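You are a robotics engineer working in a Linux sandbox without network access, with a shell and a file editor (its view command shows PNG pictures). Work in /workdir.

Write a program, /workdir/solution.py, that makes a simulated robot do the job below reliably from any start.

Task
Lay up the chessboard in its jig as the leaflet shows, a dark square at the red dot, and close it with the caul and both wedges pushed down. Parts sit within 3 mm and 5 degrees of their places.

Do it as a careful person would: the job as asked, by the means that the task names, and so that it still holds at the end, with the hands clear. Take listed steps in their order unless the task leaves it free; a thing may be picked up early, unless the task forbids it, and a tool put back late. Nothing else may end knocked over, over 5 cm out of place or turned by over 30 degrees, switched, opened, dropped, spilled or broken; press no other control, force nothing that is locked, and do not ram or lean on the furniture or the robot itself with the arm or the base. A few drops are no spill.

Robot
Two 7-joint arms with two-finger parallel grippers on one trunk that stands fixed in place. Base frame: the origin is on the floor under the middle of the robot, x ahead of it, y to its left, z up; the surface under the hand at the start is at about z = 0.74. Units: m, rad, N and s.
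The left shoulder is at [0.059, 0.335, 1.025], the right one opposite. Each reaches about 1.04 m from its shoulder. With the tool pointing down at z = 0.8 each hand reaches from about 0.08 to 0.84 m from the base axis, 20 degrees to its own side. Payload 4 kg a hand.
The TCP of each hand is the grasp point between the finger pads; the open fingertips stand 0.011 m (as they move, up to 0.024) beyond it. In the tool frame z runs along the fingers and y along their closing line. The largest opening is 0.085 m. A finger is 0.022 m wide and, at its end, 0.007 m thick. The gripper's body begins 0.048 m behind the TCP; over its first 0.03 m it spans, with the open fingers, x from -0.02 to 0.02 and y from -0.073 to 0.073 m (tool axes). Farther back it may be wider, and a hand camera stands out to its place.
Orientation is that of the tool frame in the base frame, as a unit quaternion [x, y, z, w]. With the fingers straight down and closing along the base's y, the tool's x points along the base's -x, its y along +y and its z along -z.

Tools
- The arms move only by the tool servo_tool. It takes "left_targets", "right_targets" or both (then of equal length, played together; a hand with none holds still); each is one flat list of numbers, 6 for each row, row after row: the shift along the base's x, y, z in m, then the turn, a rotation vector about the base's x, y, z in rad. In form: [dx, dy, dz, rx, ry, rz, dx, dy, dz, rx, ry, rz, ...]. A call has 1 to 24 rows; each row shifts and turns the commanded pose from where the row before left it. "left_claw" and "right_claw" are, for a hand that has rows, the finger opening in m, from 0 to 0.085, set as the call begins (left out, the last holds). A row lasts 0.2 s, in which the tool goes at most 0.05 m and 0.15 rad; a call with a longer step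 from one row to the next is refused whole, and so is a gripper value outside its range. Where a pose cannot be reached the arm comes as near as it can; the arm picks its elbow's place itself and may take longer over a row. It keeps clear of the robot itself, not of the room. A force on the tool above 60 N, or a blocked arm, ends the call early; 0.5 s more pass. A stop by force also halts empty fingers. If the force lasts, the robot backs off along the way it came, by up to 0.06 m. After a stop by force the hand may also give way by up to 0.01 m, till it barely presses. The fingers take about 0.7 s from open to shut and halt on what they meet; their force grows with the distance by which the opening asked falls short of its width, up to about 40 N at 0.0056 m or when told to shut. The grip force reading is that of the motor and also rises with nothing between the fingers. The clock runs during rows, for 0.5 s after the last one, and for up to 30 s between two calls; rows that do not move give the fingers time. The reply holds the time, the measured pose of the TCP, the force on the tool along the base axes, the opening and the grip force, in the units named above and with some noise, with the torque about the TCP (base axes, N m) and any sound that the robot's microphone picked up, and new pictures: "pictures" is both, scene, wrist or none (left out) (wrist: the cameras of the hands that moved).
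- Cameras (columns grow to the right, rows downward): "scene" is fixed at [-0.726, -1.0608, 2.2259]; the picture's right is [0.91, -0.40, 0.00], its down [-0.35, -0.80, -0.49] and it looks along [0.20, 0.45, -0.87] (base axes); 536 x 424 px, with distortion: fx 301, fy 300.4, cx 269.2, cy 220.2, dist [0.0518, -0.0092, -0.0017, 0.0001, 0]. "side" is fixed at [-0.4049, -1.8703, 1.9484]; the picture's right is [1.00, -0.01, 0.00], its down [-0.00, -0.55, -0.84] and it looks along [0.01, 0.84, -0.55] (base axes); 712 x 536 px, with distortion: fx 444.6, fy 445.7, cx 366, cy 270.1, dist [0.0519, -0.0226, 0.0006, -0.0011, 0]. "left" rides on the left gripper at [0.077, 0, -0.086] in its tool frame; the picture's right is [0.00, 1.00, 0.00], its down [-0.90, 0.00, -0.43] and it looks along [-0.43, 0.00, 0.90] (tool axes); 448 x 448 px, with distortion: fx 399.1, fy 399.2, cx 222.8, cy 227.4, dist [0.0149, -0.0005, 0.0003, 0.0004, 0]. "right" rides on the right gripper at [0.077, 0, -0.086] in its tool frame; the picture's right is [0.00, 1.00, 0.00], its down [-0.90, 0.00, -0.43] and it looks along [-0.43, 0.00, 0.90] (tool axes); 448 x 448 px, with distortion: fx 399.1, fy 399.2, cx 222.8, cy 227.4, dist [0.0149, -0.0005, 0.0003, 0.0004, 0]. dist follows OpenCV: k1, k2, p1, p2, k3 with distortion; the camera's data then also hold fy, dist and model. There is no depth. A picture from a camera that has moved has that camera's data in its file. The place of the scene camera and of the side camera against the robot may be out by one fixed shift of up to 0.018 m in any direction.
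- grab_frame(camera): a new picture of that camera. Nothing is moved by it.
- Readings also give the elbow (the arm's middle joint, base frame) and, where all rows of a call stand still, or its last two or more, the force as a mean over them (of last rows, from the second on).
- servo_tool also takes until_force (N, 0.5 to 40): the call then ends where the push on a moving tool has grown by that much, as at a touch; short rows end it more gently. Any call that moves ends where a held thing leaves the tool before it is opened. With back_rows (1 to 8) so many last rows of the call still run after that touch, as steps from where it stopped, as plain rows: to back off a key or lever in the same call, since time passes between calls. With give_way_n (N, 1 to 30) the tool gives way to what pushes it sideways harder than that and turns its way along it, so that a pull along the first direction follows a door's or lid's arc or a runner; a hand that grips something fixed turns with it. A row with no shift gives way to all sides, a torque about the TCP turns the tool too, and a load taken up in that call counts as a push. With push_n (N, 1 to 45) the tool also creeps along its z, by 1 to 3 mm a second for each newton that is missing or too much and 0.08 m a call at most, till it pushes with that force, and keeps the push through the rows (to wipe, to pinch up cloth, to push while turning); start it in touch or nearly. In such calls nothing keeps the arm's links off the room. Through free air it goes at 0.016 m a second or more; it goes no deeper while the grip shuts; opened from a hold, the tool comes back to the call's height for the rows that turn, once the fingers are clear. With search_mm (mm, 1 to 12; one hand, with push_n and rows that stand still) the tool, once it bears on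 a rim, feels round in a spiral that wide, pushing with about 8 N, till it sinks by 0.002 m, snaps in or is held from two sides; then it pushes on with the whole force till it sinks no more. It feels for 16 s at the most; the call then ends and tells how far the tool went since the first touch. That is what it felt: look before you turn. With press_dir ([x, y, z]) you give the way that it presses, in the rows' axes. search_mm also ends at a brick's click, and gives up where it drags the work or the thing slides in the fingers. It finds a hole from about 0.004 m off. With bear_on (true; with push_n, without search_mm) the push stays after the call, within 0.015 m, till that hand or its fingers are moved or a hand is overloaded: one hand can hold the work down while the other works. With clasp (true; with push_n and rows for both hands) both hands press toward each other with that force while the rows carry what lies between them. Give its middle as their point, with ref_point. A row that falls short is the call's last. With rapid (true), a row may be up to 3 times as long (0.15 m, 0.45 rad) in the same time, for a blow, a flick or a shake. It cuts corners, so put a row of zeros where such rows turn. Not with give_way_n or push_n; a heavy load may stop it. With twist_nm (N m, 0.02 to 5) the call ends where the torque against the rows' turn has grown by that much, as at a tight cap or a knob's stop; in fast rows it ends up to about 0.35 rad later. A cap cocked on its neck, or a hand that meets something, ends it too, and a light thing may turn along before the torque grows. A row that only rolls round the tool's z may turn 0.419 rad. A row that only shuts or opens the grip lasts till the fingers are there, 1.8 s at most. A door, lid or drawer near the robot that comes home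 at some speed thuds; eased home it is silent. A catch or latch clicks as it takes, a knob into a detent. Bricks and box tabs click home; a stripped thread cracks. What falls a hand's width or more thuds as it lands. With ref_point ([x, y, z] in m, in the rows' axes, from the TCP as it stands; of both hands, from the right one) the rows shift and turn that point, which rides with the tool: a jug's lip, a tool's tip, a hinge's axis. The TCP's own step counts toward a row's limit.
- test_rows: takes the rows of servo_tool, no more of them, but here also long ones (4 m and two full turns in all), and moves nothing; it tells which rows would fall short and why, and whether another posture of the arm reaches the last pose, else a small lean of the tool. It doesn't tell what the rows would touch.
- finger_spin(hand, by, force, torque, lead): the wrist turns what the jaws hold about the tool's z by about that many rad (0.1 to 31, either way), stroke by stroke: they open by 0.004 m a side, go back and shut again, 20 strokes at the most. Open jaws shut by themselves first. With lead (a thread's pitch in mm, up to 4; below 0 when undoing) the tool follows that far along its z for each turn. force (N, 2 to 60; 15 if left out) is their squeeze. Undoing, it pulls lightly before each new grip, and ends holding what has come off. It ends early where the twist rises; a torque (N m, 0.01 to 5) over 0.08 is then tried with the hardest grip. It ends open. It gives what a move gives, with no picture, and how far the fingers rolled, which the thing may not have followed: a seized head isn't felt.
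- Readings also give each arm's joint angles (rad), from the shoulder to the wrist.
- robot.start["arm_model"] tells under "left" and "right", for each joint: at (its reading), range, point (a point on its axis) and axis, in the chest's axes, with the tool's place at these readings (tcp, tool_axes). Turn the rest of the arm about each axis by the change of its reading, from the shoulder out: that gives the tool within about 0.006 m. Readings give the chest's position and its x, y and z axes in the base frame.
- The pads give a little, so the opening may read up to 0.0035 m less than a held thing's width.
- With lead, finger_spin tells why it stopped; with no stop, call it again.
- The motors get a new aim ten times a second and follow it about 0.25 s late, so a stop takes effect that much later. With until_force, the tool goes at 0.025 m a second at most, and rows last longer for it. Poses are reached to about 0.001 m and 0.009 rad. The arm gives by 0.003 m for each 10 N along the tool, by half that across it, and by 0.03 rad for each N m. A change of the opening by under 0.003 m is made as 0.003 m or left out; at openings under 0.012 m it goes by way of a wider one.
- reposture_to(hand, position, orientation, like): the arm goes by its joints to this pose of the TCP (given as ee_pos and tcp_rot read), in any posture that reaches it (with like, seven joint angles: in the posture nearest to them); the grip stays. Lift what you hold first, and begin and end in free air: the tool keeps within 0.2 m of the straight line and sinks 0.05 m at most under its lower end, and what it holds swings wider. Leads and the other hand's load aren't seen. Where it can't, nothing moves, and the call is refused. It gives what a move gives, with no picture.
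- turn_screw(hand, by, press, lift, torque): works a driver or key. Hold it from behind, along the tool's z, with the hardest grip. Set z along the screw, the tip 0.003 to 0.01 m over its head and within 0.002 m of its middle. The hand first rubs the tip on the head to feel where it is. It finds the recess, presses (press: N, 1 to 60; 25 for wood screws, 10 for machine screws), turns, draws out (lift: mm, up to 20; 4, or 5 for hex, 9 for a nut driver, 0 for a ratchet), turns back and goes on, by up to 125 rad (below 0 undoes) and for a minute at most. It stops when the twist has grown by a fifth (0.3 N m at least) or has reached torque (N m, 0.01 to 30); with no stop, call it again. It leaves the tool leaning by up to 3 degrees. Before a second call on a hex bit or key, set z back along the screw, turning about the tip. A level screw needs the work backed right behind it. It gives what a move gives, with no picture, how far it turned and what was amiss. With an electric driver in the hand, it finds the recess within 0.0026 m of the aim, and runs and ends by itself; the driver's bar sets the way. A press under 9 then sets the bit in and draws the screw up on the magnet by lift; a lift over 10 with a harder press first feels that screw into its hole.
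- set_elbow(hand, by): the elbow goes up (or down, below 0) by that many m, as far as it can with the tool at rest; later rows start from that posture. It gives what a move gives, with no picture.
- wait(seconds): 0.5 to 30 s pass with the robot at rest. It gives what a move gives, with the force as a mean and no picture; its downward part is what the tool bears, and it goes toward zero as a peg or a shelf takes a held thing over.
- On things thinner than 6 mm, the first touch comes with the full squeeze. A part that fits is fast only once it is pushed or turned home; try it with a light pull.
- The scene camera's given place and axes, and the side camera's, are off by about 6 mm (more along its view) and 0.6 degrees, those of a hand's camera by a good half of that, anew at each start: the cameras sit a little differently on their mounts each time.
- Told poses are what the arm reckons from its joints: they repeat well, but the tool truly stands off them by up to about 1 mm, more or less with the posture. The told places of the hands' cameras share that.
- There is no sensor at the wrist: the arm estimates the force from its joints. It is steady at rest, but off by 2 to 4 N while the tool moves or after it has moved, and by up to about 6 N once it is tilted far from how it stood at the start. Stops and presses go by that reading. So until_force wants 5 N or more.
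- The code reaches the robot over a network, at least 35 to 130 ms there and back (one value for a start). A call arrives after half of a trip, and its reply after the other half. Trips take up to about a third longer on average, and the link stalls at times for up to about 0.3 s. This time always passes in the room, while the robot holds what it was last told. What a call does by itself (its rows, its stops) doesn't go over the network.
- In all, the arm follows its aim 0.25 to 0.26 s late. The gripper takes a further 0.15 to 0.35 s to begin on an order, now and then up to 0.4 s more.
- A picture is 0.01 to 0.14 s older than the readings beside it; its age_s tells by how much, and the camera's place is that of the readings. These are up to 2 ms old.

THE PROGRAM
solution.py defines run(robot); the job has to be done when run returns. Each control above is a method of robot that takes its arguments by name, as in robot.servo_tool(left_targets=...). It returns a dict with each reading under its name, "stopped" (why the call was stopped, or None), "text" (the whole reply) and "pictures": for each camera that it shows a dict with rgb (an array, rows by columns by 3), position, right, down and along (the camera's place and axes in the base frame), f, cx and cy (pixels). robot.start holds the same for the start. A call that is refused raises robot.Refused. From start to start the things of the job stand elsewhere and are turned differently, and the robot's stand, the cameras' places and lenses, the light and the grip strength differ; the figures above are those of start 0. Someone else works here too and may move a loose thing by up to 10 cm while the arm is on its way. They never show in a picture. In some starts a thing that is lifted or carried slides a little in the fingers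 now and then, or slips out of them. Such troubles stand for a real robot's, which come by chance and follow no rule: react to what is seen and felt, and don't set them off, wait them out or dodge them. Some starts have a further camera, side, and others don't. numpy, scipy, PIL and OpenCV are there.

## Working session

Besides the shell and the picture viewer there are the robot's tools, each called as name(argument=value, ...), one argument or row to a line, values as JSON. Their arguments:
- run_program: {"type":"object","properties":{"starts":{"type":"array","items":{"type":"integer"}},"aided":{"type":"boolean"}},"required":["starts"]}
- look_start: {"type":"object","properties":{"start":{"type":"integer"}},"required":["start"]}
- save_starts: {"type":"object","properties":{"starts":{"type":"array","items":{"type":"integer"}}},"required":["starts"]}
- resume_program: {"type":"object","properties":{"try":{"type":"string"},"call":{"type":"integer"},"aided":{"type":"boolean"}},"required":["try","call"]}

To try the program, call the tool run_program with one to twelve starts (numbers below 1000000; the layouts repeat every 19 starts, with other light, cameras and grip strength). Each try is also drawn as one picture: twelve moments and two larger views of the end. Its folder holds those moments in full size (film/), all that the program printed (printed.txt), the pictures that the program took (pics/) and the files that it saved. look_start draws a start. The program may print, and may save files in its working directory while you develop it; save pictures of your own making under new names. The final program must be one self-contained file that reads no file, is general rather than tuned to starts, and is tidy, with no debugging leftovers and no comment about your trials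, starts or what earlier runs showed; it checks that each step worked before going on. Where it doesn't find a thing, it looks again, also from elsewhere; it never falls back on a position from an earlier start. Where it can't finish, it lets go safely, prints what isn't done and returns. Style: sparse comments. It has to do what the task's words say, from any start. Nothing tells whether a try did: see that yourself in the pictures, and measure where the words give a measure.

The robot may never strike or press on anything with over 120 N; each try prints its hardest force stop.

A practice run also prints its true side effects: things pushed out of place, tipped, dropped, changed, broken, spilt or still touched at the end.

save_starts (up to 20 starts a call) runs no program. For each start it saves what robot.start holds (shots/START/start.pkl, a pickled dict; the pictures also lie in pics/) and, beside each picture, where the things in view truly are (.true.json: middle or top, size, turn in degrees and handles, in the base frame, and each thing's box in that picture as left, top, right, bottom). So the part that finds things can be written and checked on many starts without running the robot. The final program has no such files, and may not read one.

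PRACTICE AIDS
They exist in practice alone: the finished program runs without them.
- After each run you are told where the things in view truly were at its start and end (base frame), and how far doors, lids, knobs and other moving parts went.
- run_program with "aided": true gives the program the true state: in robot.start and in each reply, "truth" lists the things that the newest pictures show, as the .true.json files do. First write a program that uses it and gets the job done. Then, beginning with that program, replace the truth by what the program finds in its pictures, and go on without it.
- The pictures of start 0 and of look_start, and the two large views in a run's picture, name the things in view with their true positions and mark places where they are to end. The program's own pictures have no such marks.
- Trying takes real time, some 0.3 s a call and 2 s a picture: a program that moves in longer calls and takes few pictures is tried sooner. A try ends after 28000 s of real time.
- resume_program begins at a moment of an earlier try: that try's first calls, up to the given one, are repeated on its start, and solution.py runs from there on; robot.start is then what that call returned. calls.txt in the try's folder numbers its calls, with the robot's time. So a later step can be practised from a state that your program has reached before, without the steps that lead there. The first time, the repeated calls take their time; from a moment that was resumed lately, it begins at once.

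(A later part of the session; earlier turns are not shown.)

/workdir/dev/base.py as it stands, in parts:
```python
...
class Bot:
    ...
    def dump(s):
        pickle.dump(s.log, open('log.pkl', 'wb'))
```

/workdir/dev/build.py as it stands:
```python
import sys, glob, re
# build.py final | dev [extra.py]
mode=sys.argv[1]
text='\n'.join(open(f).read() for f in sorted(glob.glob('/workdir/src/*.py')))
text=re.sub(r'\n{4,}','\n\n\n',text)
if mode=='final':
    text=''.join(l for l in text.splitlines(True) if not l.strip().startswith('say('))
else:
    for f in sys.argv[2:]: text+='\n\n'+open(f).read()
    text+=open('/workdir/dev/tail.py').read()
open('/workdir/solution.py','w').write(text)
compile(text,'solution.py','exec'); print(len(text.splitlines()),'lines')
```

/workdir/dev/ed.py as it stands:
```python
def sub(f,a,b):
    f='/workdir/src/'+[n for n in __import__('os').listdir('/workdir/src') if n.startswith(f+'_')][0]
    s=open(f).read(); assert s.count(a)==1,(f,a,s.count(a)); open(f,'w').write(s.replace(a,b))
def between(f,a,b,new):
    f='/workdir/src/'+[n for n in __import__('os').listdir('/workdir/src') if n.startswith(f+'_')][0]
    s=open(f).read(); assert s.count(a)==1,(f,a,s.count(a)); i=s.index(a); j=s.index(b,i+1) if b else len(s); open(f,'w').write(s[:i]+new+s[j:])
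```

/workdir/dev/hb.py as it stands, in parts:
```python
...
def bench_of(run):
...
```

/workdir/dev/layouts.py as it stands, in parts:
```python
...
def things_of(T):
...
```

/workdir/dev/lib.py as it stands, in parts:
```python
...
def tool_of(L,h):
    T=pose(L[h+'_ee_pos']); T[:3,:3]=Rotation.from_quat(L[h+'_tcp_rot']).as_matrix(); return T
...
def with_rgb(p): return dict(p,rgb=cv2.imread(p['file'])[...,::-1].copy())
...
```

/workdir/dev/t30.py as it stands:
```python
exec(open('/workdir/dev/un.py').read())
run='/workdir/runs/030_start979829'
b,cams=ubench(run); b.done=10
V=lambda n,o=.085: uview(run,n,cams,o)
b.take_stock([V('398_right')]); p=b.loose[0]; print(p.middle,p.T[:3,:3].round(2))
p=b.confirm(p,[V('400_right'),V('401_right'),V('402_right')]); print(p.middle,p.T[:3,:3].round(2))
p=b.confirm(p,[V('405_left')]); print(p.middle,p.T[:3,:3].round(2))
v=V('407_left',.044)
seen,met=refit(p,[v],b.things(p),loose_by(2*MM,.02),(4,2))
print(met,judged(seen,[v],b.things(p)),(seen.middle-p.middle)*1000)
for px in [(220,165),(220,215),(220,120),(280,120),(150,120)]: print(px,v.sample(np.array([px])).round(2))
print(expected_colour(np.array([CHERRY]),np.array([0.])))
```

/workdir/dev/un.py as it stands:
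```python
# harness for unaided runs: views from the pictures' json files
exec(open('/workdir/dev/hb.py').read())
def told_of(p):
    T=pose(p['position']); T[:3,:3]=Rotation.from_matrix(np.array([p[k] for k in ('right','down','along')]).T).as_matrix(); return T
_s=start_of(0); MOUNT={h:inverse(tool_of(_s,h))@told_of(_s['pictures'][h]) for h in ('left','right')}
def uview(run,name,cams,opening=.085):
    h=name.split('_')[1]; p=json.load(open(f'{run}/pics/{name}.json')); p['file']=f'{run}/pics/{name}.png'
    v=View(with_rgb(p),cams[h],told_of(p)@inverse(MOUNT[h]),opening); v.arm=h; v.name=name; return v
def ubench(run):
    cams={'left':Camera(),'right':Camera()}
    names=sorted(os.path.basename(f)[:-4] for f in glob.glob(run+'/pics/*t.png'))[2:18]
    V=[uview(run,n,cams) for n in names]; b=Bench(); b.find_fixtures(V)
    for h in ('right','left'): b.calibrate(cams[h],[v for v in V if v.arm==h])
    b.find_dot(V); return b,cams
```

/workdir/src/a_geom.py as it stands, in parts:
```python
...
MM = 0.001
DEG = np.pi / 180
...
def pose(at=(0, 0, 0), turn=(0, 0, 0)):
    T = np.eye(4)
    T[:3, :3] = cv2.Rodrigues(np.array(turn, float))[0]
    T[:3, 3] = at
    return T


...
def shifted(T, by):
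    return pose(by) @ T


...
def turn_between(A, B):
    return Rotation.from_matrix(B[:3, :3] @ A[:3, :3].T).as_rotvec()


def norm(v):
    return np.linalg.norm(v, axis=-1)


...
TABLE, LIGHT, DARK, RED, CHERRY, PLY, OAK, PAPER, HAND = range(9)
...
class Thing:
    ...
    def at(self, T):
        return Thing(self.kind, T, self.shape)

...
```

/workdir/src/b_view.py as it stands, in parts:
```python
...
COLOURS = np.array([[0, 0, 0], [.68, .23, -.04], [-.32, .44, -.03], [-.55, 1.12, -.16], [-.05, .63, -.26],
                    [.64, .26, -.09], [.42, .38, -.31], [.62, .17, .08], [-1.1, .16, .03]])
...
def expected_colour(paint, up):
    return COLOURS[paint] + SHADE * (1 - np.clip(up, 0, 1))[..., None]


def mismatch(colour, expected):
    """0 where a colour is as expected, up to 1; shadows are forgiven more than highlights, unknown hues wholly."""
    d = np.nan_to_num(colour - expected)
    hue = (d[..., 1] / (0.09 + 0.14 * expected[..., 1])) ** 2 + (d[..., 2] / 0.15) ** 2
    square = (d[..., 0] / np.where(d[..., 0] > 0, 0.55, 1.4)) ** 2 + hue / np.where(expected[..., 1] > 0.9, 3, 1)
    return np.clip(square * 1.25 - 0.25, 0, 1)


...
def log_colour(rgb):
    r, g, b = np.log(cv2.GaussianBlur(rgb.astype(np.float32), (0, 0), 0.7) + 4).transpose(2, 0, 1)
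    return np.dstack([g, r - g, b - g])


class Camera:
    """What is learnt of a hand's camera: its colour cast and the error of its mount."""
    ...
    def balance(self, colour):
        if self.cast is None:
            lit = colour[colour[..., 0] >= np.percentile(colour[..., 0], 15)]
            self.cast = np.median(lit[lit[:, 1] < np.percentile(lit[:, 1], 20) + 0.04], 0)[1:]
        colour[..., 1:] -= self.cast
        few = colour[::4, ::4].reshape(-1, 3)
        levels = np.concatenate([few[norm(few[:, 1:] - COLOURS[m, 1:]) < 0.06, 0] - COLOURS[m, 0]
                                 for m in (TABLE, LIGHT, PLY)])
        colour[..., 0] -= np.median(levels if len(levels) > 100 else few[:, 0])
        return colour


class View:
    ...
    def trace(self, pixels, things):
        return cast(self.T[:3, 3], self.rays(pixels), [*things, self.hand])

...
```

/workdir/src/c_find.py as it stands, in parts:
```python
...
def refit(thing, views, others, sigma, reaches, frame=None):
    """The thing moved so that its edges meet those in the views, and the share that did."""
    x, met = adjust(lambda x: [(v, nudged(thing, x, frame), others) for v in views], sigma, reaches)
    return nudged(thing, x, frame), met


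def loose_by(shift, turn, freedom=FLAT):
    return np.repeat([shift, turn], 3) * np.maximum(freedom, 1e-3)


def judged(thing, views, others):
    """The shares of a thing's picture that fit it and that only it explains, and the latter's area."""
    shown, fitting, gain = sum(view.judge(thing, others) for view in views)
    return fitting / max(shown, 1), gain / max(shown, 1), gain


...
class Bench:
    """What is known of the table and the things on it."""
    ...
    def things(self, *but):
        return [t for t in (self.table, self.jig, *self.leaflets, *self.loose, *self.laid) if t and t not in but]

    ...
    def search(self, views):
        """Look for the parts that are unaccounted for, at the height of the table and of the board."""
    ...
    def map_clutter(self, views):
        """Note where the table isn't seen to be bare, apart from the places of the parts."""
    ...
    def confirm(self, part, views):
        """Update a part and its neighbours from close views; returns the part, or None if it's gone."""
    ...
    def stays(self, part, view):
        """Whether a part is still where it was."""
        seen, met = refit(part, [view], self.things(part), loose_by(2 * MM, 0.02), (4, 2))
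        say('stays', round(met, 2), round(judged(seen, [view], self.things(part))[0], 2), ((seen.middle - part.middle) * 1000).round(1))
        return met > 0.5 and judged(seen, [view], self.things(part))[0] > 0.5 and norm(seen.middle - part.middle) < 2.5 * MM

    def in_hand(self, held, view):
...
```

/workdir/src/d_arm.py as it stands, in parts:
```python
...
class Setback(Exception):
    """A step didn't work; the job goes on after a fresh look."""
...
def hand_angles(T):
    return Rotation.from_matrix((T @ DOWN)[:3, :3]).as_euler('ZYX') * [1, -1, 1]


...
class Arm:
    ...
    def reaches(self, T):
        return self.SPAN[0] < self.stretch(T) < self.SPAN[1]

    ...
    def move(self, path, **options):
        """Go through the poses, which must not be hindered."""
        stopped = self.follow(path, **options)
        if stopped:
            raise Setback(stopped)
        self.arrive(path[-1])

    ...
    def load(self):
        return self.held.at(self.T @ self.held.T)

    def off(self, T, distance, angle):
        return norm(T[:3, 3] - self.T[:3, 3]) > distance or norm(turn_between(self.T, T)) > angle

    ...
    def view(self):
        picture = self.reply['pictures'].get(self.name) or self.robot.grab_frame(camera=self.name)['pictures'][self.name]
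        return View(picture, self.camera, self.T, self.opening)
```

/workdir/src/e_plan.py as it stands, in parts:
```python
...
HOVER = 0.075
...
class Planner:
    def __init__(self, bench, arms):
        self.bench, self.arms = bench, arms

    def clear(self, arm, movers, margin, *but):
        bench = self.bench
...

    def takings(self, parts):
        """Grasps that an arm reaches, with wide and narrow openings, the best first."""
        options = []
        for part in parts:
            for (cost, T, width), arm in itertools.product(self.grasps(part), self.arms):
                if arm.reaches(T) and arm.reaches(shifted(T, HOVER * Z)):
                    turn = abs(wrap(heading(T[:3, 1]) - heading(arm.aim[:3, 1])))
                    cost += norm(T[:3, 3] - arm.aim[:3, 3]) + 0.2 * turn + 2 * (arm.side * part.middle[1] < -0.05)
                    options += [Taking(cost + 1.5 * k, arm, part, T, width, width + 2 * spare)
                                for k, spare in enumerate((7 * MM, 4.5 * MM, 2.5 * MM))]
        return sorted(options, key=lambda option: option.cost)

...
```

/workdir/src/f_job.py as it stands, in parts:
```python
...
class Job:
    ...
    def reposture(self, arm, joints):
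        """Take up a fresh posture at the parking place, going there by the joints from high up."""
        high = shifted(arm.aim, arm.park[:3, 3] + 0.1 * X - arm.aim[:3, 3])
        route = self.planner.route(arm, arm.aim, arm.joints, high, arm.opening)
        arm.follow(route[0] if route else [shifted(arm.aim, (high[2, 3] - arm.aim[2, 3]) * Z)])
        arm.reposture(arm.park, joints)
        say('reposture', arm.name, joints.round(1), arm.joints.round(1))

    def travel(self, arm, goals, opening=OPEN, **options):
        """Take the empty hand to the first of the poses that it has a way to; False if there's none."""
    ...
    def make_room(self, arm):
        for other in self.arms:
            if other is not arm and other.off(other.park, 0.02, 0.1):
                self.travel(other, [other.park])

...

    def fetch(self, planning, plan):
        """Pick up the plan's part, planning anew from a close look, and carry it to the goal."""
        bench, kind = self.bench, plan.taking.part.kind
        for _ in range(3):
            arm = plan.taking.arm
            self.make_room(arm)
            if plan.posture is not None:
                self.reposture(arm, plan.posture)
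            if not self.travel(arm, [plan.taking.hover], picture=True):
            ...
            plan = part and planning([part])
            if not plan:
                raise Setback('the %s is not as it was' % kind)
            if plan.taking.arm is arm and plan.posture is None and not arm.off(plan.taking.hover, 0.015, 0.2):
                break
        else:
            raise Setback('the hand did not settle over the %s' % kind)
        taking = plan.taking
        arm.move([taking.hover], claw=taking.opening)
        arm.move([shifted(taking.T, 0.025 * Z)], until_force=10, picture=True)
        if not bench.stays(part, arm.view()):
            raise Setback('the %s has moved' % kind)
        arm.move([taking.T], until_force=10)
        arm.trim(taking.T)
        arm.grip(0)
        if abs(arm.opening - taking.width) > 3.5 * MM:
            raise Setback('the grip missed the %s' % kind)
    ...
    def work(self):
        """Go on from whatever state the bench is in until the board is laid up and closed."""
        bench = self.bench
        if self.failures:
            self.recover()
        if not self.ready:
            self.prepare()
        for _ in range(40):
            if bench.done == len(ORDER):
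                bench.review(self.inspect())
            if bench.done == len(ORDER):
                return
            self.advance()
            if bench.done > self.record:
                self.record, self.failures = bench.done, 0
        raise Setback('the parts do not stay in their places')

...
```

```bash
cd /workdir && cat >> dev/t30.py <<'E'
px=np.dstack(np.meshgrid(np.arange(448.),np.arange(448.))).reshape(-1,2)
_,owner,paint,up=v.trace(px,[seen,*b.things(p)])
m=mismatch(v.colour.reshape(-1,3),expected_colour(paint,up)).reshape(448,448)
im=cv2.imread(run+'/pics/407_left.png')
out=np.hstack([im,np.dstack([m*255]*3).astype(np.uint8)]); 
cv2.imwrite('/workdir/view/a.png',cv2.resize(out,None,fx=1.6,fy=1.6))
for r in range(152,236,8): print(r,im[r,220,::-1],v.colour[r,220].round(2),expected_colour(paint,up).reshape(448,448,3)[r,220].round(2),m[r,220].round(2))
E
python dev/t30.py | tail -11
```

```text
152 [80 45 24] [-0.28  0.69 -0.37] [ 0.68  0.23 -0.04] 1.0
160 [81 46 23] [-0.29  0.7  -0.42] [-0.6   0.64 -0.32] 0.9
168 [83 48 25] [-0.26  0.7  -0.4 ] [-0.6   0.64 -0.32] 0.74
176 [84 48 25] [-0.25  0.69 -0.42] [-0.6   0.64 -0.32] 0.91
184 [83 47 24] [-0.27  0.7  -0.41] [-0.6   0.64 -0.32] 0.83
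192 [81 47 24] [-0.27  0.69 -0.42] [-0.6   0.64 -0.32] 0.81
200 [80 46 24] [-0.29  0.69 -0.41] [-0.6   0.64 -0.32] 0.7
208 [79 45 23] [-0.31  0.7  -0.42] [-0.6   0.64 -0.32] 0.75
216 [133  86  57] [ 0.28  0.6  -0.22] [-0.06  0.63 -0.26] 0.36
224 [149  94  64] [ 0.39  0.62 -0.19] [-0.06  0.63 -0.26] 0.83
232 [162 104  70] [ 0.48  0.6  -0.2 ] [-0.06  0.63 -0.26] 1.0
```

View /workdir/view/a.png

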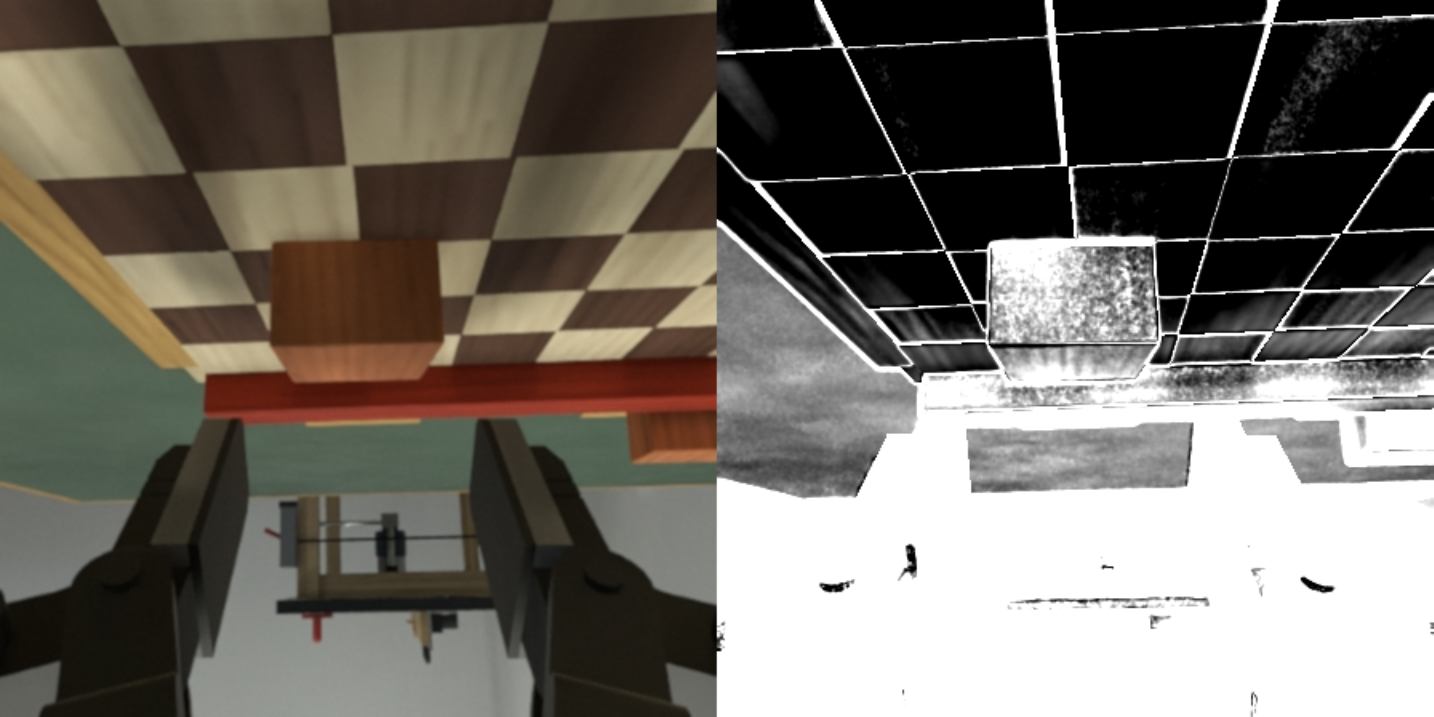

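```bash
cd /workdir && python - <<'E'
import glob,re,numpy as np
rows=[]
for f in sorted(glob.glob('/workdir/runs/0*/said.txt')):
    L=open(f).read().splitlines()
    for i,l in enumerate(L):
        m=re.match(r'\[\d+\] stays (\S+) (\S+) \[(.*)\]',l)
        if m:
            d=np.linalg.norm([float(x) for x in m[3].split()]); rows.append((float(m[1]),float(m[2]),d,'has moved' in L[i+1] if i+1<len(L) else False,f[14:-9],l))
A=np.array([r[:4] for r in rows],float); print(len(A),int(A[:,3].sum()))
print('alarms'); 
for r in sorted([r for r in rows if r[3]]): print(r[0],r[1],round(r[2],1),r[4],end=' | ')
print('\nlowest passing')
for r in sorted([r for r in rows if not r[3]],key=lambda r:r[0]+r[1])[:25]: print(r[0],r[1],round(r[2],1),r[4],end=' | ')
print('\nlargest shifts passing')
for r in sorted([r for r in rows if not r[3]],key=lambda r:-r[2])[:12]: print(r[0],r[1],round(r[2],1),r[4],end=' | ')
E
cat > dev/t31.py <<'E'
exec(open('/workdir/dev/un.py').read())
run='/workdir/runs/030_start979829'
for h in ('left','right'):
    cam=Camera(); out=[]
    for f in sorted(glob.glob(run+'/pics/*_%s.png'%h))[1:75]:
        c=log_colour(cv2.imread(f)[...,::-1].copy()); g=c[...,0].copy(); c=cam.balance(c); lvl=float((g-c[...,0]).mean())
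        few=c[::4,::4].reshape(-1,3)
        lv=np.concatenate([few[norm(few[:,1:]-COLOURS[m,1:])<.06,0]-COLOURS[m,0] for m in (TABLE,LIGHT,PLY)])
        out.append('%s:%d/%d'%(os.path.basename(f)[:3],np.exp(lvl),np.exp(lvl+np.percentile(lv,90))))
    print(h,*out)
E
python dev/t31.py
```

```text
955 28
alarms
0.0 0.0 0.0 015_start1 | 0.0 0.0 0.0 015_start2 | 0.0 0.0 0.0 016_start9 | 0.0 0.0 0.0 019_start11 | 0.0 0.0 0.0 019_start14 | 0.0 0.0 0.0 020_start37 | 0.0 0.0 0.0 021_start517 | 0.0 0.0 0.0 023_start3304 | 0.0 0.0 0.0 028_start15 | 0.0 0.02 0.0 021_start421 | 0.0 0.02 0.0 021_start977 | 0.0 0.03 0.0 015_start4 | 0.0 0.05 0.0 021_start748 | 0.0 0.06 0.0 020_start10 | 0.0 0.06 0.0 024_start209 | 0.0 0.08 0.0 020_start15 | 0.02 0.0 2.2 019_start13 | 0.02 0.14 1.7 024_start977 | 0.03 0.23 0.8 016_start7 | 0.08 0.19 0.6 023_start4218 | 0.34 0.03 2.4 024_start5265 | 0.34 0.13 3.3 028_start2 | 0.39 0.34 3.8 020_start17 | 0.53 0.71 2.6 015_start6 | 0.93 0.91 0.5 019_start9 | 0.99 0.94 0.0 019_start9 | 0.99 0.94 0.1 019_start9 | 0.99 0.94 0.3 019_start9 | 
lowest passing
0.62 0.86 0.5 015_start1 | 0.86 0.71 0.5 020_start16 | 0.72 0.91 0.4 015_start4 | 0.72 0.91 0.4 015_start4 | 0.72 0.91 0.2 015_start4 | 0.72 0.91 0.5 015_start4 | 0.72 0.92 0.4 015_start4 | 0.72 0.92 0.5 015_start4 | 0.73 0.91 0.6 015_start4 | 0.72 0.92 0.7 015_start4 | 0.73 0.91 0.2 015_start4 | 0.73 0.92 0.5 015_start4 | 0.73 0.92 0.4 015_start4 | 0.73 0.92 0.4 015_start4 | 0.74 0.91 0.5 015_start4 | 0.86 0.81 0.1 020_start4 | 0.92 0.76 0.3 021_start209 | 1.0 0.68 0.2 024_start306 | 0.9 0.79 0.1 020_start37 | 0.78 0.92 0.3 015_start4 | 0.81 0.89 0.1 020_start15 | 0.8 0.91 0.1 015_start4 | 0.8 0.91 0.1 015_start4 | 0.94 0.78 0.4 015_start1 | 1.0 0.72 0.4 015_start3 | 
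largest shifts passing
1.0 0.97 1.1 019_start14 | 0.99 0.94 0.9 017_start9 | 1.0 0.94 0.9 028_start13 | 0.97 0.8 0.9 028_start18 | 1.0 0.94 0.8 024_start2885 | 1.0 0.97 0.8 016_start8 | 0.96 0.95 0.8 016_start8 | 1.0 0.97 0.8 020_start18 | 1.0 0.97 0.7 019_start13 | 0.92 0.95 0.7 020_start37 | 1.0 0.91 0.7 021_start421 | 0.92 0.89 0.7 028_start1 | left 003:100/113 004:100/116 005:106/112 007:109/122 024:94/103 026:105/122 027:85/97 031:93/107 068:93/99 071:99/109 079:79/90 093:81/95 100:88/100 101:96/114 103:97/112 110:71/83 124:82/95 131:86/97 132:91/114 134:89/107 142:74/84 155:77/89 162:84/98 287:98/109 290:99/117 296:93/119 300:90/109 301:92/101 303:94/116 308:75/91 320:82/98 327:86/102 330:103/116 332:98/110 334:101/110 343:79/93 353:76/88 405:98/105 407:66/101 414:91/100 422:89/95 424:61/92 434:102/119 435:109/119 436:110/120 437:113/124 443:95/104 444:94/109 452:94/101 454:72/111 460:92/101 469:98/106 471:65/101 477:99/109 485:97/105 487:99/107 489:61/92 499:102/120 500:103/113 501:113/122 502:114/125 507:89/98 509:94/109 516:99/106 519:69/106 525:100/109 533:92/100 535:63/96 542:95/104 549:92/100 552:65/98 563:105/122 564:100/110 565:107/117
right 010:92/102 011:82/94 012:93/102 014:93/99 015:91/102 017:87/101 020:84/95 021:86/99 034:90/107 036:86/105 043:68/85 057:81/108 064:75/98 164:87/104 166:83/108 173:75/94 186:74/92 193:78/96 194:83/98 196:85/99 199:76/101 205:88/108 206:76/98 207:83/100 208:72/87 209:67/87 212:63/88 218:80/103 223:83/97 224:74/93 227:77/99 228:81/94 229:88/106 231:66/90 238:77/96 250:88/109 257:86/105 258:95/105 260:89/107 265:68/86 277:75/95 284:82/101 356:85/90 359:101/107 365:80/101 377:80/100 384:87/100 385:86/97 387:89/102 398:98/110 400:86/98 401:89/98 402:88/104 416:91/101 417:89/97 419:91/105 438:106/114 439:89/101 441:83/92 442:95/101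 446:90/101 447:88/96 449:93/106 462:92/104 463:96/106 465:89/102 479:89/100 480:83/92 482:87/100 503:85/91 504:89/101 505:89/99 506:92/98 511:89/100
```

```bash
cd /workdir && cat dev/lib.py | head -70; sed -n 1,40p dev/layouts.py; ls dev | tr '\n' ' '; ls runs | sed 's/_.*//' | uniq -c | tr '\n' ' '; nproc
```

```text
import pickle, glob, json, sys, os, time
np=__import__('numpy'); np.set_printoptions(suppress=True,linewidth=170,precision=4)
for _f in sorted(glob.glob('/workdir/src/*.py')): exec(compile(open(_f).read(),_f,'exec'))
def tool_of(L,h):
    T=pose(L[h+'_ee_pos']); T[:3,:3]=Rotation.from_quat(L[h+'_tcp_rot']).as_matrix(); return T
def load_old(run,cams=None):
    cams=cams or {'left':Camera(),'right':Camera()}
    st=pickle.load(open('/workdir/shots/0/start.pkl','rb'))
    V={}
    for h in cams: V['start_'+h]=View(st['pictures'][h],cams[h],tool_of(st,h),st[h+'_width'])
    for n,h,L in pickle.load(open(run+'/log.pkl','rb')): V[n]=View(L['pictures'][h],cams[h],tool_of(L,h),L[h+'_width'])
    return V,cams
def rgb_of(v):
    c=v.colour; g=c[...,0]+4.5
    return np.clip(np.exp(np.dstack([g+c[...,2]-.13,g,g+c[...,1]-.17]))-4,0,255).astype(np.uint8)
def draw(v,things,others=(),sc=2,reach=None,text=''):
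    im=cv2.resize(rgb_of(v),None,fx=sc,fy=sc,interpolation=cv2.INTER_CUBIC)
    for t in things:
        oth=[o for o in [*things,*others] if o is not t]
        pts,n,seen,w=v.edge_points(t,oth,reach or 3)
        for p,s,k in zip(v.project(apply(t.T,pts)),seen,w):
            q=lambda p:tuple(int(round(a)) for a in (p+.5)*sc-.5)
            if reach and k>0: cv2.line(im,q(p),q(s),(255,255,0),1)
            cv2.circle(im,q(p),1,(0,255,255) if k>0 else (255,0,255),-1)
    im=im[::-1,::-1].copy(); cv2.putText(im,text,(4,16),0,0.55,(255,255,255),2); return im
def sheet(ims,cols,out='/workdir/view/a.png'):
    ims=list(ims)
    while len(ims)%cols: ims.append(np.zeros_like(ims[0]))
    cv2.imwrite(out,np.vstack([np.hstack(ims[i:i+cols]) for i in range(0,len(ims),cols)]))
def adjust_shape(arrange,sigma,reaches):
    x=np.zeros(len(sigma))
    for reach in reaches:
        A=arrange(x*sigma); found=[]
        for v,t,o in A:
            pts,n,seen,w=v.edge_points(t,o,reach); L=t.shape.lines; d=L[:,1]-L[:,0]
            f=np.clip(((pts[:,None]-L[None,:,0])*d).sum(-1)/(d*d).sum(-1),0,1)
            k=norm(L[None,:,0]+f[...,None]*d-pts[:,None]).argmin(1)
            found.append((k,f[np.arange(len(k)),k],n,seen,w))
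        weight=np.concatenate([f[4] for f in found])
        def misfit(x):
            return np.concatenate([((v.project(apply(t.T,t.shape.lines[k,0]*(1-f[:,None])+t.shape.lines[k,1]*f[:,None]))-seen)*n).sum(1) for (v,t,_),(k,f,n,seen,w) in zip(arrange(x*sigma),found)])
        x0,r0=x,misfit(x); J=np.array([(misfit(x+1e-3*e)-r0)/1e-3 for e in np.eye(len(x))]).T
        for scale in np.geomspace(reach/2,max(.5,reach/6),8):
            w=weight/(1+((r0+J@(x-x0))/scale)**2)/(2*scale)**2
            x=np.linalg.solve(J.T*w@J+np.eye(len(x)),J.T*w@(J@x0-r0))
    met=(np.abs(misfit(x))<1.2)&(weight>0)
    return x*sigma,met.mean()
class FakeRobot:
    def __init__(s,start): s.start=start
def start_of(n): return pickle.load(open(f'/workdir/shots/{n}/start.pkl','rb'))
def load_run(run):
    if not os.path.isdir(run): run=sorted(glob.glob(f'/workdir/runs/{run}*'))[-1]
    log=pickle.load(open(run+'/log.pkl','rb'))
    files={c:sorted(glob.glob(f'{run}/pics/*_{c}.png')) for c in ('left','right','scene','side')}
    for n,kw,r in log:
        for c,p in r['pictures'].items():
            p['file']=files[c].pop(0)
    return log
def with_rgb(p): return dict(p,rgb=cv2.imread(p['file'])[...,::-1].copy())
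def views_of(log,cams=None,first=0,last=10**6):
    cams=cams or {'left':Camera(),'right':Camera()}; out={}; readings=None
    for i,(n,kw,r) in enumerate(log):
        if 'left_ee_pos' in r: readings=r
        for h in cams:
            if h in r['pictures'] and first<=i<=last:
                v=View(with_rgb(r['pictures'][h]),cams[h],tool_of(readings,h),readings[h+'_width']); v.name=f'{i}{h[0]}'; v.arm=h; out[v.name]=v
    return out,cams
exec(open('/workdir/dev/lib.py').read())
def truth_of(n):
    seen={}
    for f in glob.glob(f'/workdir/shots/{n}/pics/*.true.json'):
        for t in json.load(open(f))['things']: seen[(t['name'],tuple(t['centre']))]=t
    return list(seen.values())
def things_of(T):
    out=[]
    for t in T:
        k={'checkered strip':'strip','red caul':'caul','cherry wedge':'wedge','leaflet':'leaflet'}.get(t['name'])
        c=np.array(t['centre']); yaw=t['yaw']*DEG
        if k=='leaflet': out.append(Thing(k,pose((c[0],c[1],.74),yaw*Z)@pose((0,-.0965,0))))
        elif k: out.append(Thing(k,pose(c,(yaw+np.pi/2)*Z)))
        else:
            s=np.array(t['size'])*500
            out.append(Thing(t['name'],pose(c,yaw*Z),Shape([block((-s[0],s[0]),(-s[1],s[1]),(-s[2],s[2]))],OAK)))
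    return out
if __name__=='__main__':
    ims=[]
    for n in range(19):
        im=np.full((250,420,3),60,np.uint8)
        P=lambda p:(int(210-p[1]*250),int(290-p[0]*250))
        for x in np.arange(.2,1.1,.2): cv2.line(im,P((x,-1)),P((x,1)),(90,90,90))
        for y in np.arange(-.8,.9,.2): cv2.line(im,P((0,y)),P((2,y)),(90,90,90))
        for t in things_of(truth_of(n)):
            col={'strip':(200,230,240),'caul':(0,0,255),'wedge':(0,160,255),'leaflet':(255,255,255)}.get(t.kind,(255,200,0))
            h=cv2.convexHull(np.array([P(p) for p in t.corners.reshape(-1,3)],np.int32)); cv2.polylines(im,[h],True,col,1)
        s=start_of(n)
        for h in ('left','right'): cv2.circle(im,P(s[h+'_ee_pos']),4,(255,0,255),1)
        cv2.putText(im,f"{n} z {s['left_ee_pos'][2]:.2f} {s['right_ee_pos'][2]:.2f}",(4,245),0,.5,(0,255,255),1); ims.append(im)
    sheet(ims,4)
base.py build.py clutter.pkl cols.py colstat.py cs2.py ed.py ends.py expo.py final_v1.py final_v2.py final_v3.py fitjig.py fitjig2.py fix.pkl hb.py layouts.py lib.py margins.py mc.py mont.py moves.py ok.py pics.py said.sh slides.py slips.py t10.py t11.py t12.py t13.py t2.py t20.py t21.py t22.py t23.py t24.py t25.py t3.py t30.py t31.py t4.py t5.py t6.py t7.py t8.py t9.py t_sight.py tail.py tile.py tr.py tri.py un.py x_cal.py x_drag.py x_drop.py x_light.py x_roll.py x_survey.py       1 002       1 004       1 005       1 006      10 007       9 008       5 009       1 010       1 011       1 012       1 013       1 014       6 015       4 016       1 017       1 018       6 019       8 020      12 021      12 022       2 023      10 024      12 025      12 028      12 029      12 030 2
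```

```bash
cd /workdir && cat > dev/t32.py <<'E'
# colour fit of truly placed parts under two brightness references
exec(open('/workdir/dev/hb.py').read())
from multiprocessing import Pool
RULE=[None]
def balance(self, colour):
    colour[..., 1:] -= self.cast
    few = colour[::4, ::4].reshape(-1, 3)
    levels = np.concatenate([few[norm(few[:, 1:] - COLOURS[m, 1:]) < 0.06, 0] - COLOURS[m, 0] for m in (TABLE, LIGHT, PLY)])
    levels = levels if len(levels) > 100 else few[:, 0]
    colour[..., 0] -= max(np.percentile(levels, (50, 90)) - (0, RULE[0]))
    return colour
def one(run):
    try: b,cams,log=bench_of(run)
    except Exception as e: return []
    Camera.balance,keep=balance,Camera.balance
    said=open(run+'/said.txt').read(); out=[]
    for i,what in re.findall(r'\[(\d+)\] (stays|lies|confirmed)',said):
        i=int(i); r=log[i][2]
        if 'left_ee_pos' not in r: continue
        for h in r['pictures']:
            T=[t for t in r.get('truth',[]) if t['name'] in('checkered strip','red caul','cherry wedge') and not t.get('tilt')]
            parts=things_of(T); res=[]
            for rule in (9,.25,.18):
                RULE[0]=rule
                v=View(with_rgb(r['pictures'][h]),cams[h],tool_of(r,h),r[h+'_width'])
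                p=min(parts,key=lambda p:norm(p.middle-v.tool[:3,3]),default=None)
                if p is None or norm(p.middle-v.tool[:3,3])>.13: break
                others=[b.table,b.jig,*[q for q in parts if q is not p]]
                best=(0,0,0)
                for q in (p,p.at(p.T@pose(turn=np.pi*Z))):
                    if judged(q,[v],others)[0]>=best[0]: best=(judged(q,[v],others)[0],q)
                seen,met=refit(best[1],[v],others,loose_by(2*MM,.02),(4,2)); f,own,_=judged(seen,[v],others); res+=[f,own,met]
            else: out.append((run[14:],i,what,p.kind,res))
    Camera.balance=keep
    return out
if __name__=='__main__':
    runs=[r for p in sys.argv[1].split(',') for r in sorted(glob.glob('/workdir/runs/'+p+'*'))]
    with Pool(2) as P: out=sum(P.map(one,runs,1),[])
    pickle.dump(out,open('/tmp/t32.pkl','wb'))
    for what in ('stays','lies','confirmed'):
      for kind in ('strip','caul','wedge'):
        A=np.array([o[4] for o in out if o[2]==what and o[3]==kind])
        print(what,kind,len(A),'fit p1/p10/p50',*[np.percentile(A[:,k],(1,10,50)).round(2) for k in (0,3,6)],'own p1',*[np.percentile(A[:,k],1).round(2) for k in (1,4,7)],'met p1',*[np.percentile(A[:,k],1).round(2) for k in (2,5,8)])
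E
time python dev/t32.py 020,021,024
```

```text
stays strip 283 fit p1/p10/p50 [0.77 0.95 0.97] [0.82 0.95 0.97] [0.85 0.95 0.97] own p1 0.39 0.39 0.39 met p1 0.88 0.88 0.88
stays caul 39 fit p1/p10/p50 [0.15 0.9  0.94] [0.15 0.9  0.94] [0.16 0.9  0.94] own p1 0.15 0.15 0.16 met p1 0.34 0.34 0.34
stays wedge 79 fit p1/p10/p50 [0.1  0.86 0.91] [0.1  0.86 0.91] [0.11 0.86 0.91] own p1 0.1 0.1 0.11 met p1 0.48 0.48 0.48
lies strip 482 fit p1/p10/p50 [0.88 0.91 0.95] [0.88 0.91 0.95] [0.88 0.92 0.95] own p1 0.4 0.4 0.41 met p1 0.68 0.68 0.68
lies caul 32 fit p1/p10/p50 [0.92 0.93 0.95] [0.92 0.93 0.95] [0.92 0.93 0.95] own p1 0.92 0.92 0.92 met p1 0.91 0.91 0.91
lies wedge 130 fit p1/p10/p50 [0.8  0.88 0.92] [0.8  0.88 0.92] [0.8  0.88 0.92] own p1 0.8 0.8 0.8 met p1 0.48 0.48 0.48
confirmed strip 274 fit p1/p10/p50 [0.91 0.95 0.97] [0.91 0.95 0.97] [0.92 0.95 0.97] own p1 0.53 0.53 0.53 met p1 0.86 0.86 0.85
confirmed caul 37 fit p1/p10/p50 [0.6  0.91 0.94] [0.6  0.91 0.94] [0.6  0.91 0.94] own p1 0.6 0.6 0.6 met p1 0.91 0.91 0.91
confirmed wedge 76 fit p1/p10/p50 [0.76 0.79 0.85] [0.76 0.79 0.85] [0.76 0.79 0.85] own p1 0.76 0.76 0.76 met p1 0.69 0.69 0.69
real	9m34.482s
user	18m9.415s
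sys	0m28.210s
```

```bash
cd /workdir && python - <<'E'
exec(open('dev/ed.py').read())
sub('b',"""        colour[..., 0] -= np.median(levels if len(levels) > 100 else few[:, 0])
""","""        usual, bright = np.percentile(levels if len(levels) > 100 else few[:, 0], (50, 90))
        colour[..., 0] -= max(usual, bright - 0.2)
""")
sub('c',"""        return met > 0.5 and judged(seen, [view], self.things(part))[0] > 0.5 and norm(seen.middle - part.middle) < 2.5 * MM
""","""        return met + judged(seen, [view], self.things(part))[0] > 1.1 and norm(seen.middle - part.middle) < 2.5 * MM
""")
sub('e',"""        self.bench, self.arms = bench, arms
""","""        self.bench, self.arms = bench, arms
        self.tried = []
""")
sub('e',"""    def takings(self, parts):
""","""    def exhausted(self, arm, T):
        \"\"\"Whether a grasp like this one has been tried twice without the job getting any further.\"\"\"
        near = [taking.T for taking in self.tried if taking.arm is arm and norm((taking.T - T)[:3, 3]) < 0.03]
        return sum(norm(turn_between(other, T)) < 8 * DEG for other in near) > 1

    def takings(self, parts):
""")
sub('e',"""                if arm.reaches(T) and arm.reaches(shifted(T, HOVER * Z)):
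""","""                if arm.reaches(T) and arm.reaches(shifted(T, HOVER * Z)) and not self.exhausted(arm, T):
""")
between('f',"    def fetch(self, planning, plan):","        arm.move([taking.hover], claw=taking.opening)",'''    def approach(self, planning, plan):
        """Bring a hand over the plan's part and plan anew from a close look; returns that plan."""
        kind = plan.taking.part.kind
        for _ in range(3):
            arm = plan.taking.arm
            self.make_room(arm)
            if plan.posture is not None:
                self.reposture(arm, plan.posture)
            if not self.travel(arm, [plan.taking.hover], picture=True):
                raise Setback('no way to the %s was found' % kind)
            part = self.bench.confirm(plan.taking.part, [arm.view()])
            say('confirmed', kind, part and ((part.middle - plan.taking.part.middle) * 1000).round(1), 'by', arm.name, (hand_angles(arm.T) / DEG).round())
            plan = part and planning([part])
            if not plan:
                raise Setback('the %s is not as it was' % kind)
            if plan.taking.arm is arm and plan.posture is None and not arm.off(plan.taking.hover, 0.015, 0.2):
                return plan
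        raise Setback('the hand did not settle over the %s' % kind)

    def fetch(self, planning, plan):
        """Pick up the plan's part and carry it to the goal; returns the arm."""
        try:
            plan = self.approach(planning, plan)
        finally:
            self.planner.tried.append(plan.taking)
        bench, taking = self.bench, plan.taking
        arm, part, kind = taking.arm, taking.part, taking.part.kind
''')
sub('f',"""                self.record, self.failures = bench.done, 0
""","""                self.record, self.failures, self.planner.tried = bench.done, 0, []
""")
E
sed -n '/def approach/,/def carry/p' src/f_job.py; python dev/t30.py | head -14
```

```text
    def approach(self, planning, plan):
        """Bring a hand over the plan's part and plan anew from a close look; returns that plan."""
        kind = plan.taking.part.kind
        for _ in range(3):
            arm = plan.taking.arm
            self.make_room(arm)
            if plan.posture is not None:
                self.reposture(arm, plan.posture)
            if not self.travel(arm, [plan.taking.hover], picture=True):
                raise Setback('no way to the %s was found' % kind)
            part = self.bench.confirm(plan.taking.part, [arm.view()])
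            say('confirmed', kind, part and ((part.middle - plan.taking.part.middle) * 1000).round(1), 'by', arm.name, (hand_angles(arm.T) / DEG).round())
            plan = part and planning([part])
            if not plan:
                raise Setback('the %s is not as it was' % kind)
            if plan.taking.arm is arm and plan.posture is None and not arm.off(plan.taking.hover, 0.015, 0.2):
                return plan
        raise Setback('the hand did not settle over the %s' % kind)

    def fetch(self, planning, plan):
        """Pick up the plan's part and carry it to the goal; returns the arm."""
        try:
            plan = self.approach(planning, plan)
        finally:
            self.planner.tried.append(plan.taking)
        bench, taking = self.bench, plan.taking
        arm, part, kind = taking.arm, taking.part, taking.part.kind
        arm.move([taking.hover], claw=taking.opening)
        arm.move([shifted(taking.T, 0.025 * Z)], until_force=10, picture=True)
        if not bench.stays(part, arm.view()):
            raise Setback('the %s has moved' % kind)
        arm.move([taking.T], until_force=10)
        arm.trim(taking.T)
        arm.grip(0)
        if abs(arm.opening - taking.width) > 3.5 * MM:
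            raise Setback('the grip missed the %s' % kind)
        bench.loose.remove(part)
        arm.held = taking.held
        self.carry(arm, [plan.goal])
        return arm

    def carry(self, arm, goals):
[0.5567 0.0005 0.7794] [[ 1.    0.02  0.05]
 [-0.05 -0.02  1.  ]
 [ 0.02 -1.   -0.02]]
[0.5566 0.0003 0.7794] [[ 1.    0.02  0.05]
 [-0.05 -0.02  1.  ]
 [ 0.02 -1.   -0.02]]
[ 0.557  -0.0014  0.7794] [[ 1.    0.02  0.05]
 [-0.05 -0.02  1.  ]
 [ 0.02 -1.   -0.02]]
0.9906542056074766 (np.float64(0.5862372264041781), np.float64(0.5862372264041781), np.float64(4982.430187209109)) [-0.4512 -1.3115  0.    ]
(220, 165) [[-0.52  0.7  -0.41]]
(220, 215) [[-0.11  0.62 -0.25]]
(220, 120) [[ 0.53  0.24 -0.05]]
(280, 120) [[-0.63  0.48 -0.06]]
```

```bash
cd /workdir && cat > dev/x_stuck.py <<'E'
# dev only: at some steps the first approach always raises a false alarm
_stays = Bench.stays
BAD = {}
def stays(self, part, view):
    if self.done in (0, 7, 8, 9, 10) and SPY.start['left_ee_pos'][0] != SKIP[0]:
        first = BAD.setdefault(self.done, (view.camera, view.tool))
        if first[0] is view.camera and norm((first[1] - view.tool)[:3, 3]) < 0.02 and norm(turn_between(first[1], view.tool)) < 5 * DEG:
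            return False
    return _stays(self, part, view)
Bench.stays = stays
SKIP = [None]
E
python dev/build.py dev
```

```text
1639 lines
```

run_program(
  starts=[979829],
  aided=true,
)

```text
start 979829: the program ran to its end; ended at 961 s after 406 calls; force stops 0; side effects: none; picture: runs/031_start979829/film.png
truly, at the start (base frame, m): checkered strip middle [0.495, 0.24, 0.749], turned -73.0 degrees; checkered strip middle [0.776, 0.255, 0.749], turned -89.0 degrees; checkered strip middle [0.5, 0.436, 0.749], turned -84.0 degrees; checkered strip middle [0.582, 0.315, 0.749], turned -93.0 degrees; checkered strip middle [0.336, -0.359, 0.749], turned 27.0 degrees; checkered strip middle [0.455, -0.152, 0.749], turned 61.0 degrees; checkered strip middle [0.598, -0.25, 0.749], turned -98.0 degrees; checkered strip middle [0.571, -0.324, 0.749], turned 77.0 degrees; red caul middle [0.667, 0.506, 0.755], turned -101.0 degrees; cherry wedge middle [0.568, -0.412, 0.761], turned 95.0 degrees; cherry wedge middle [0.756, -0.342, 0.761], turned 59.0 degrees; leaflet middle [0.868, -0.028, 0.873], turned -100.0 degrees; pointed oak bar middle [0.545, 0.599, 0.749], turned 1.0 degrees
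truly, at the end (base frame, m): checkered strip middle [0.605, 0.078, 0.761], turned -90.0 degrees; checkered strip middle [0.605, -0.018, 0.761], turned -90.0 degrees; checkered strip middle [0.605, 0.03, 0.761], turned -90.0 degrees; checkered strip middle [0.604, 0.102, 0.761], turned 90.0 degrees; checkered strip middle [0.605, -0.042, 0.761], turned -90.0 degrees; checkered strip middle [0.605, 0.006, 0.761], turned 90.0 degrees; checkered strip middle [0.605, 0.054, 0.761], turned 90.0 degrees; checkered strip middle [0.605, 0.126, 0.761], turned -90.0 degrees; red caul middle [0.606, -0.062, 0.767], turned -90.0 degrees; cherry wedge middle [0.657, -0.081, 0.773], turned -90.0 degrees; cherry wedge middle [0.554, -0.081, 0.773], turned -90.0 degrees; pointed oak bar middle [0.545, 0.599, 0.749], turned 1.0 degrees; pointed oak bar middle [0.545, 0.646, 0.749], turned 5.0 degrees; pointed oak bar middle [0.66, 0.599, 0.749], turned 3.0 degrees; pointed oak bar middle [0.545, 0.693, 0.749], turned -2.0 degrees; pointed oak bar middle [0.66, 0.646, 0.749], turned -5.0 degrees
[31] SETBACK stopped in row 2 (right hand): the held thing left the tool; the commanded po
Setback with 0 of 11 parts laid: stopped in row 2 (right hand): the held thing left the tool; the commanded pose is now the measured one.
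[159] SETBACK stopped in row 11 (left hand): the held thing left the tool; the commanded p
Setback with 4 of 11 parts laid: stopped in row 11 (left hand): the held thing left the tool; the commanded pose is now the measured one.
[226] SETBACK stopped in row 24 (right hand): the held thing left the tool; the commanded 
Setback with 6 of 11 parts laid: stopped in row 24 (right hand): the held thing left the tool; the commanded pose is now the measured one.
[264] STAGING strip [ 0.473  -0.1755  0.752 ] 0 False [0.45  0.    0.825]
cpu 93 s, calls 407
```

```bash
cd /workdir && python - <<'E'
exec(open('/workdir/dev/un.py').read())
run='/workdir/runs/030_start979829'
b,cams=ubench(run)
names=sorted(os.path.basename(f)[:-4] for f in glob.glob(run+'/pics/*t.png'))[2:18]
V=[uview(run,n,cams) for n in names]; b.search(V); b.map_clutter(V)
pickle.dump((b.jig.T,[t.T for t in b.leaflets],b.clutter,b.dark_end,{h:(c.cast,c.error) for h,c in cams.items()}),open('/workdir/dev/b979829.pkl','wb'))
E
cat > dev/x_resume.py <<'E'
# dev only: go on from the dropped wedge
_Job = Job.__init__
def _job(self, robot):
    _Job(self, robot)
    J, LF, CL, d, C = pickle.load(open('/workdir/dev/b979829.pkl', 'rb'))
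    b = self.bench
    b.jig, b.leaflets, b.clutter, b.dark_end, b.done = Thing('jig', J), [Thing('leaflet', T) for T in LF], CL, d, 10
    for arm in self.arms:
        arm.camera.cast, arm.camera.error = C[arm.name]
    self.ready, self.record, self.failures = True, 10, 1
Job.__init__ = _job
E
python - <<'E'
import pickle,numpy as np
J,LF,CL,d,C=pickle.load(open('/workdir/dev/b979829.pkl','rb'))
s=open('/workdir/dev/x_resume.py').read()
lit='(np.array(%r),[np.array(a) for a in %r],np.array(%r),%r,{h:(np.array(a,np.float32),np.array(e)) for h,(a,e) in %r.items()})'%(J.tolist(),[a.tolist() for a in LF],CL.round(3).tolist(),d,{h:(a.tolist(),e.tolist()) for h,(a,e) in C.items()})
open('/tmp/x_resume.py','w').write(s.replace("pickle.load(open('/workdir/dev/b979829.pkl', 'rb'))",lit))
E
python dev/build.py dev /tmp/x_resume.py; sed -n 345,352p runs/030_start979829/calls.txt; grep -h "STAGING strip.*False" runs/0*/said.txt | wc -l
```

```text
1652 lines
345 790.0 s servo_tool
346 791.0 s servo_tool
347 793.4 s servo_tool
348 799.0 s servo_tool
349 800.1 s wait
350 801.1 s servo_tool
351 802.2 s wait
352 803.2 s servo_tool
9
```

resume_program(
  try="030_start979829",
  call=349,
  aided=true,
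)

```text
start 979829: the program ran to its end; ended at 966 s after 58 calls; force stops 0; side effects: none; picture: runs/032_start979829/film.png
truly, at the start (base frame, m): checkered strip middle [0.495, 0.24, 0.749], turned -73.0 degrees; checkered strip middle [0.776, 0.255, 0.749], turned -89.0 degrees; checkered strip middle [0.5, 0.436, 0.749], turned -84.0 degrees; checkered strip middle [0.582, 0.315, 0.749], turned -93.0 degrees; checkered strip middle [0.336, -0.359, 0.749], turned 27.0 degrees; checkered strip middle [0.455, -0.152, 0.749], turned 61.0 degrees; checkered strip middle [0.598, -0.25, 0.749], turned -98.0 degrees; checkered strip middle [0.571, -0.324, 0.749], turned 77.0 degrees; red caul middle [0.667, 0.506, 0.755], turned -101.0 degrees; cherry wedge middle [0.568, -0.412, 0.761], turned 95.0 degrees; cherry wedge middle [0.756, -0.342, 0.761], turned 59.0 degrees; leaflet middle [0.868, -0.028, 0.873], turned -100.0 degrees; pointed oak bar middle [0.545, 0.599, 0.749], turned 1.0 degrees
truly, at the end (base frame, m): checkered strip middle [0.605, 0.054, 0.761], turned 90.0 degrees; checkered strip middle [0.605, -0.042, 0.761], turned 90.0 degrees; checkered strip middle [0.605, 0.102, 0.761], turned 90.0 degrees; checkered strip middle [0.604, 0.078, 0.761], turned -90.0 degrees; checkered strip middle [0.605, -0.018, 0.761], turned -90.0 degrees; checkered strip middle [0.606, 0.006, 0.761], turned 90.0 degrees; checkered strip middle [0.606, 0.03, 0.761], turned -90.0 degrees; checkered strip middle [0.606, 0.126, 0.761], turned -90.0 degrees; red caul middle [0.605, -0.062, 0.767], turned -90.0 degrees; cherry wedge middle [0.656, -0.082, 0.773], turned -90.0 degrees; cherry wedge middle [0.553, -0.081, 0.773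], turned -90.0 degrees; pointed oak bar middle [0.545, 0.599, 0.749], turned 1.0 degrees; pointed oak bar middle [0.545, 0.646, 0.749], turned 5.0 degrees; pointed oak bar middle [0.66, 0.599, 0.749], turned 3.0 degrees; pointed oak bar middle [0.545, 0.693, 0.749], turned -2.0 degrees; pointed oak bar middle [0.66, 0.646, 0.749], turned -5.0 degrees
[8] STAGING wedge [0.5565 0.0003 0.7794] 0 False [0.51   0.2229 0.8178]
cpu 36 s, calls 59
```

```bash
cd /workdir && cut -c1-140 runs/032_start979829/said.txt | head -24; for f in $(grep -l "STAGING strip.*False" runs/0*/said.txt); do d=$(dirname $f); echo $d $(grep "STAGING strip.*False" $f | cut -c1-60) $(python - <<E
import pickle
log=pickle.load(open('$d/log.pkl','rb'))
print([t.get('tilt') for t in log[-1][2].get('truth',[]) if 'strip' in t['name'] and t.get('tilt')])
E
); done; python dev/build.py dev dev/x_stuck.py
```

```text
[5] stock 10 [('w', [557, 1, 779])]
[8] studied ('wedge', array([0.5565, 0.0003, 0.7794]), array([-0.002 , -0.9999, -0.0145]))
[8] STAGING wedge [0.5565 0.0003 0.7794] 0 False [0.51   0.2229 0.8178]
[11] confirmed wedge [ 0.4 -1.3 -0. ] by left [-93.  46.  -0.]
[13] stays 0.98 0.7 [-0.1 -2.3  0. ]
[23] lies [-44.5 319.7 -12.5   0.7]
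[24] confirmed wedge [-0.1 -0.6 -0. ] by left [-90.  -0.   0.]
[26] stays 0.93 0.91 [-0.   0.3 -0. ]
[32] in hand 0.63 0.82 [-1.1  1.3  0.9] [ 0.3 -0.4  0. ]
[32] jig [ 0.4 -0.2 -0.2 -0.1] 0.92
[36] against [ 1.2  0.1 -0.1] [ 3.  -0.4 -1.4]
[39] down [ 0.1 -0.7 -4.7] [-1.5  1.7  4.3]
[42] lies [-0.3  1.  -0.   0.4]
[46] poked True [-0.6 -1.2 -6. ] [ 0.4 -1.6  0.1]
[49] lies [-0.8  1.3 -0.   0.6]
[52] review [0.2 0.5 0.  0. ] 0.99 0.93
[52] review [-0.4  0.4  0.   0. ] 0.98 0.92
[52] review [-1.   0.5  0.   0. ] 0.97 0.92
[52] review [-0.7  0.5  0.   0. ] 0.98 0.92
[52] review [0.3 0.5 0.  0. ] 0.99 0.92
[52] review [0.2 0.5 0.  0. ] 0.97 0.91
[52] review [0.2 0.5 0.  0. ] 0.96 0.92
[52] review [-0.2  0.4  0.   0.2] 0.98 0.9
[52] review [-0.1  0.8 -0.   0.1] 0.99 0.84
runs/016_start7 [312] STAGING strip [ 0.6282 -0.2716 0.752 ] 0 False [0.45 []
runs/019_start13 [125] STAGING strip [ 0.6098 -0.0033 0.77 ] 0 False [0.45 []
runs/019_start9 [295] STAGING strip [ 0.596 -0.0048 0.7816] 0 False [0.45 [180]
runs/020_start4 [156] STAGING strip [ 0.5847 -0.0894 0.7713] 0 False [0.45 [180]
runs/021_start306 [232] STAGING strip [0.6392 0.1757 0.752 ] 0 False [0.45 0. [180]
runs/023_start4218 [593] STAGING strip [0.545 0.3622 0.752 ] 0 False [0.45 0. [629] STAGING strip [ 0.408 -0.3709 0.752 ] 0 False [0.45 [713] STAGING strip [ 0.4975 -0.355 0.752 ] 0 False [0.45 []
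runs/031_start979829 [264] STAGING strip [ 0.473 -0.1755 0.752 ] 0 False [0.45 [180]
1652 lines
```

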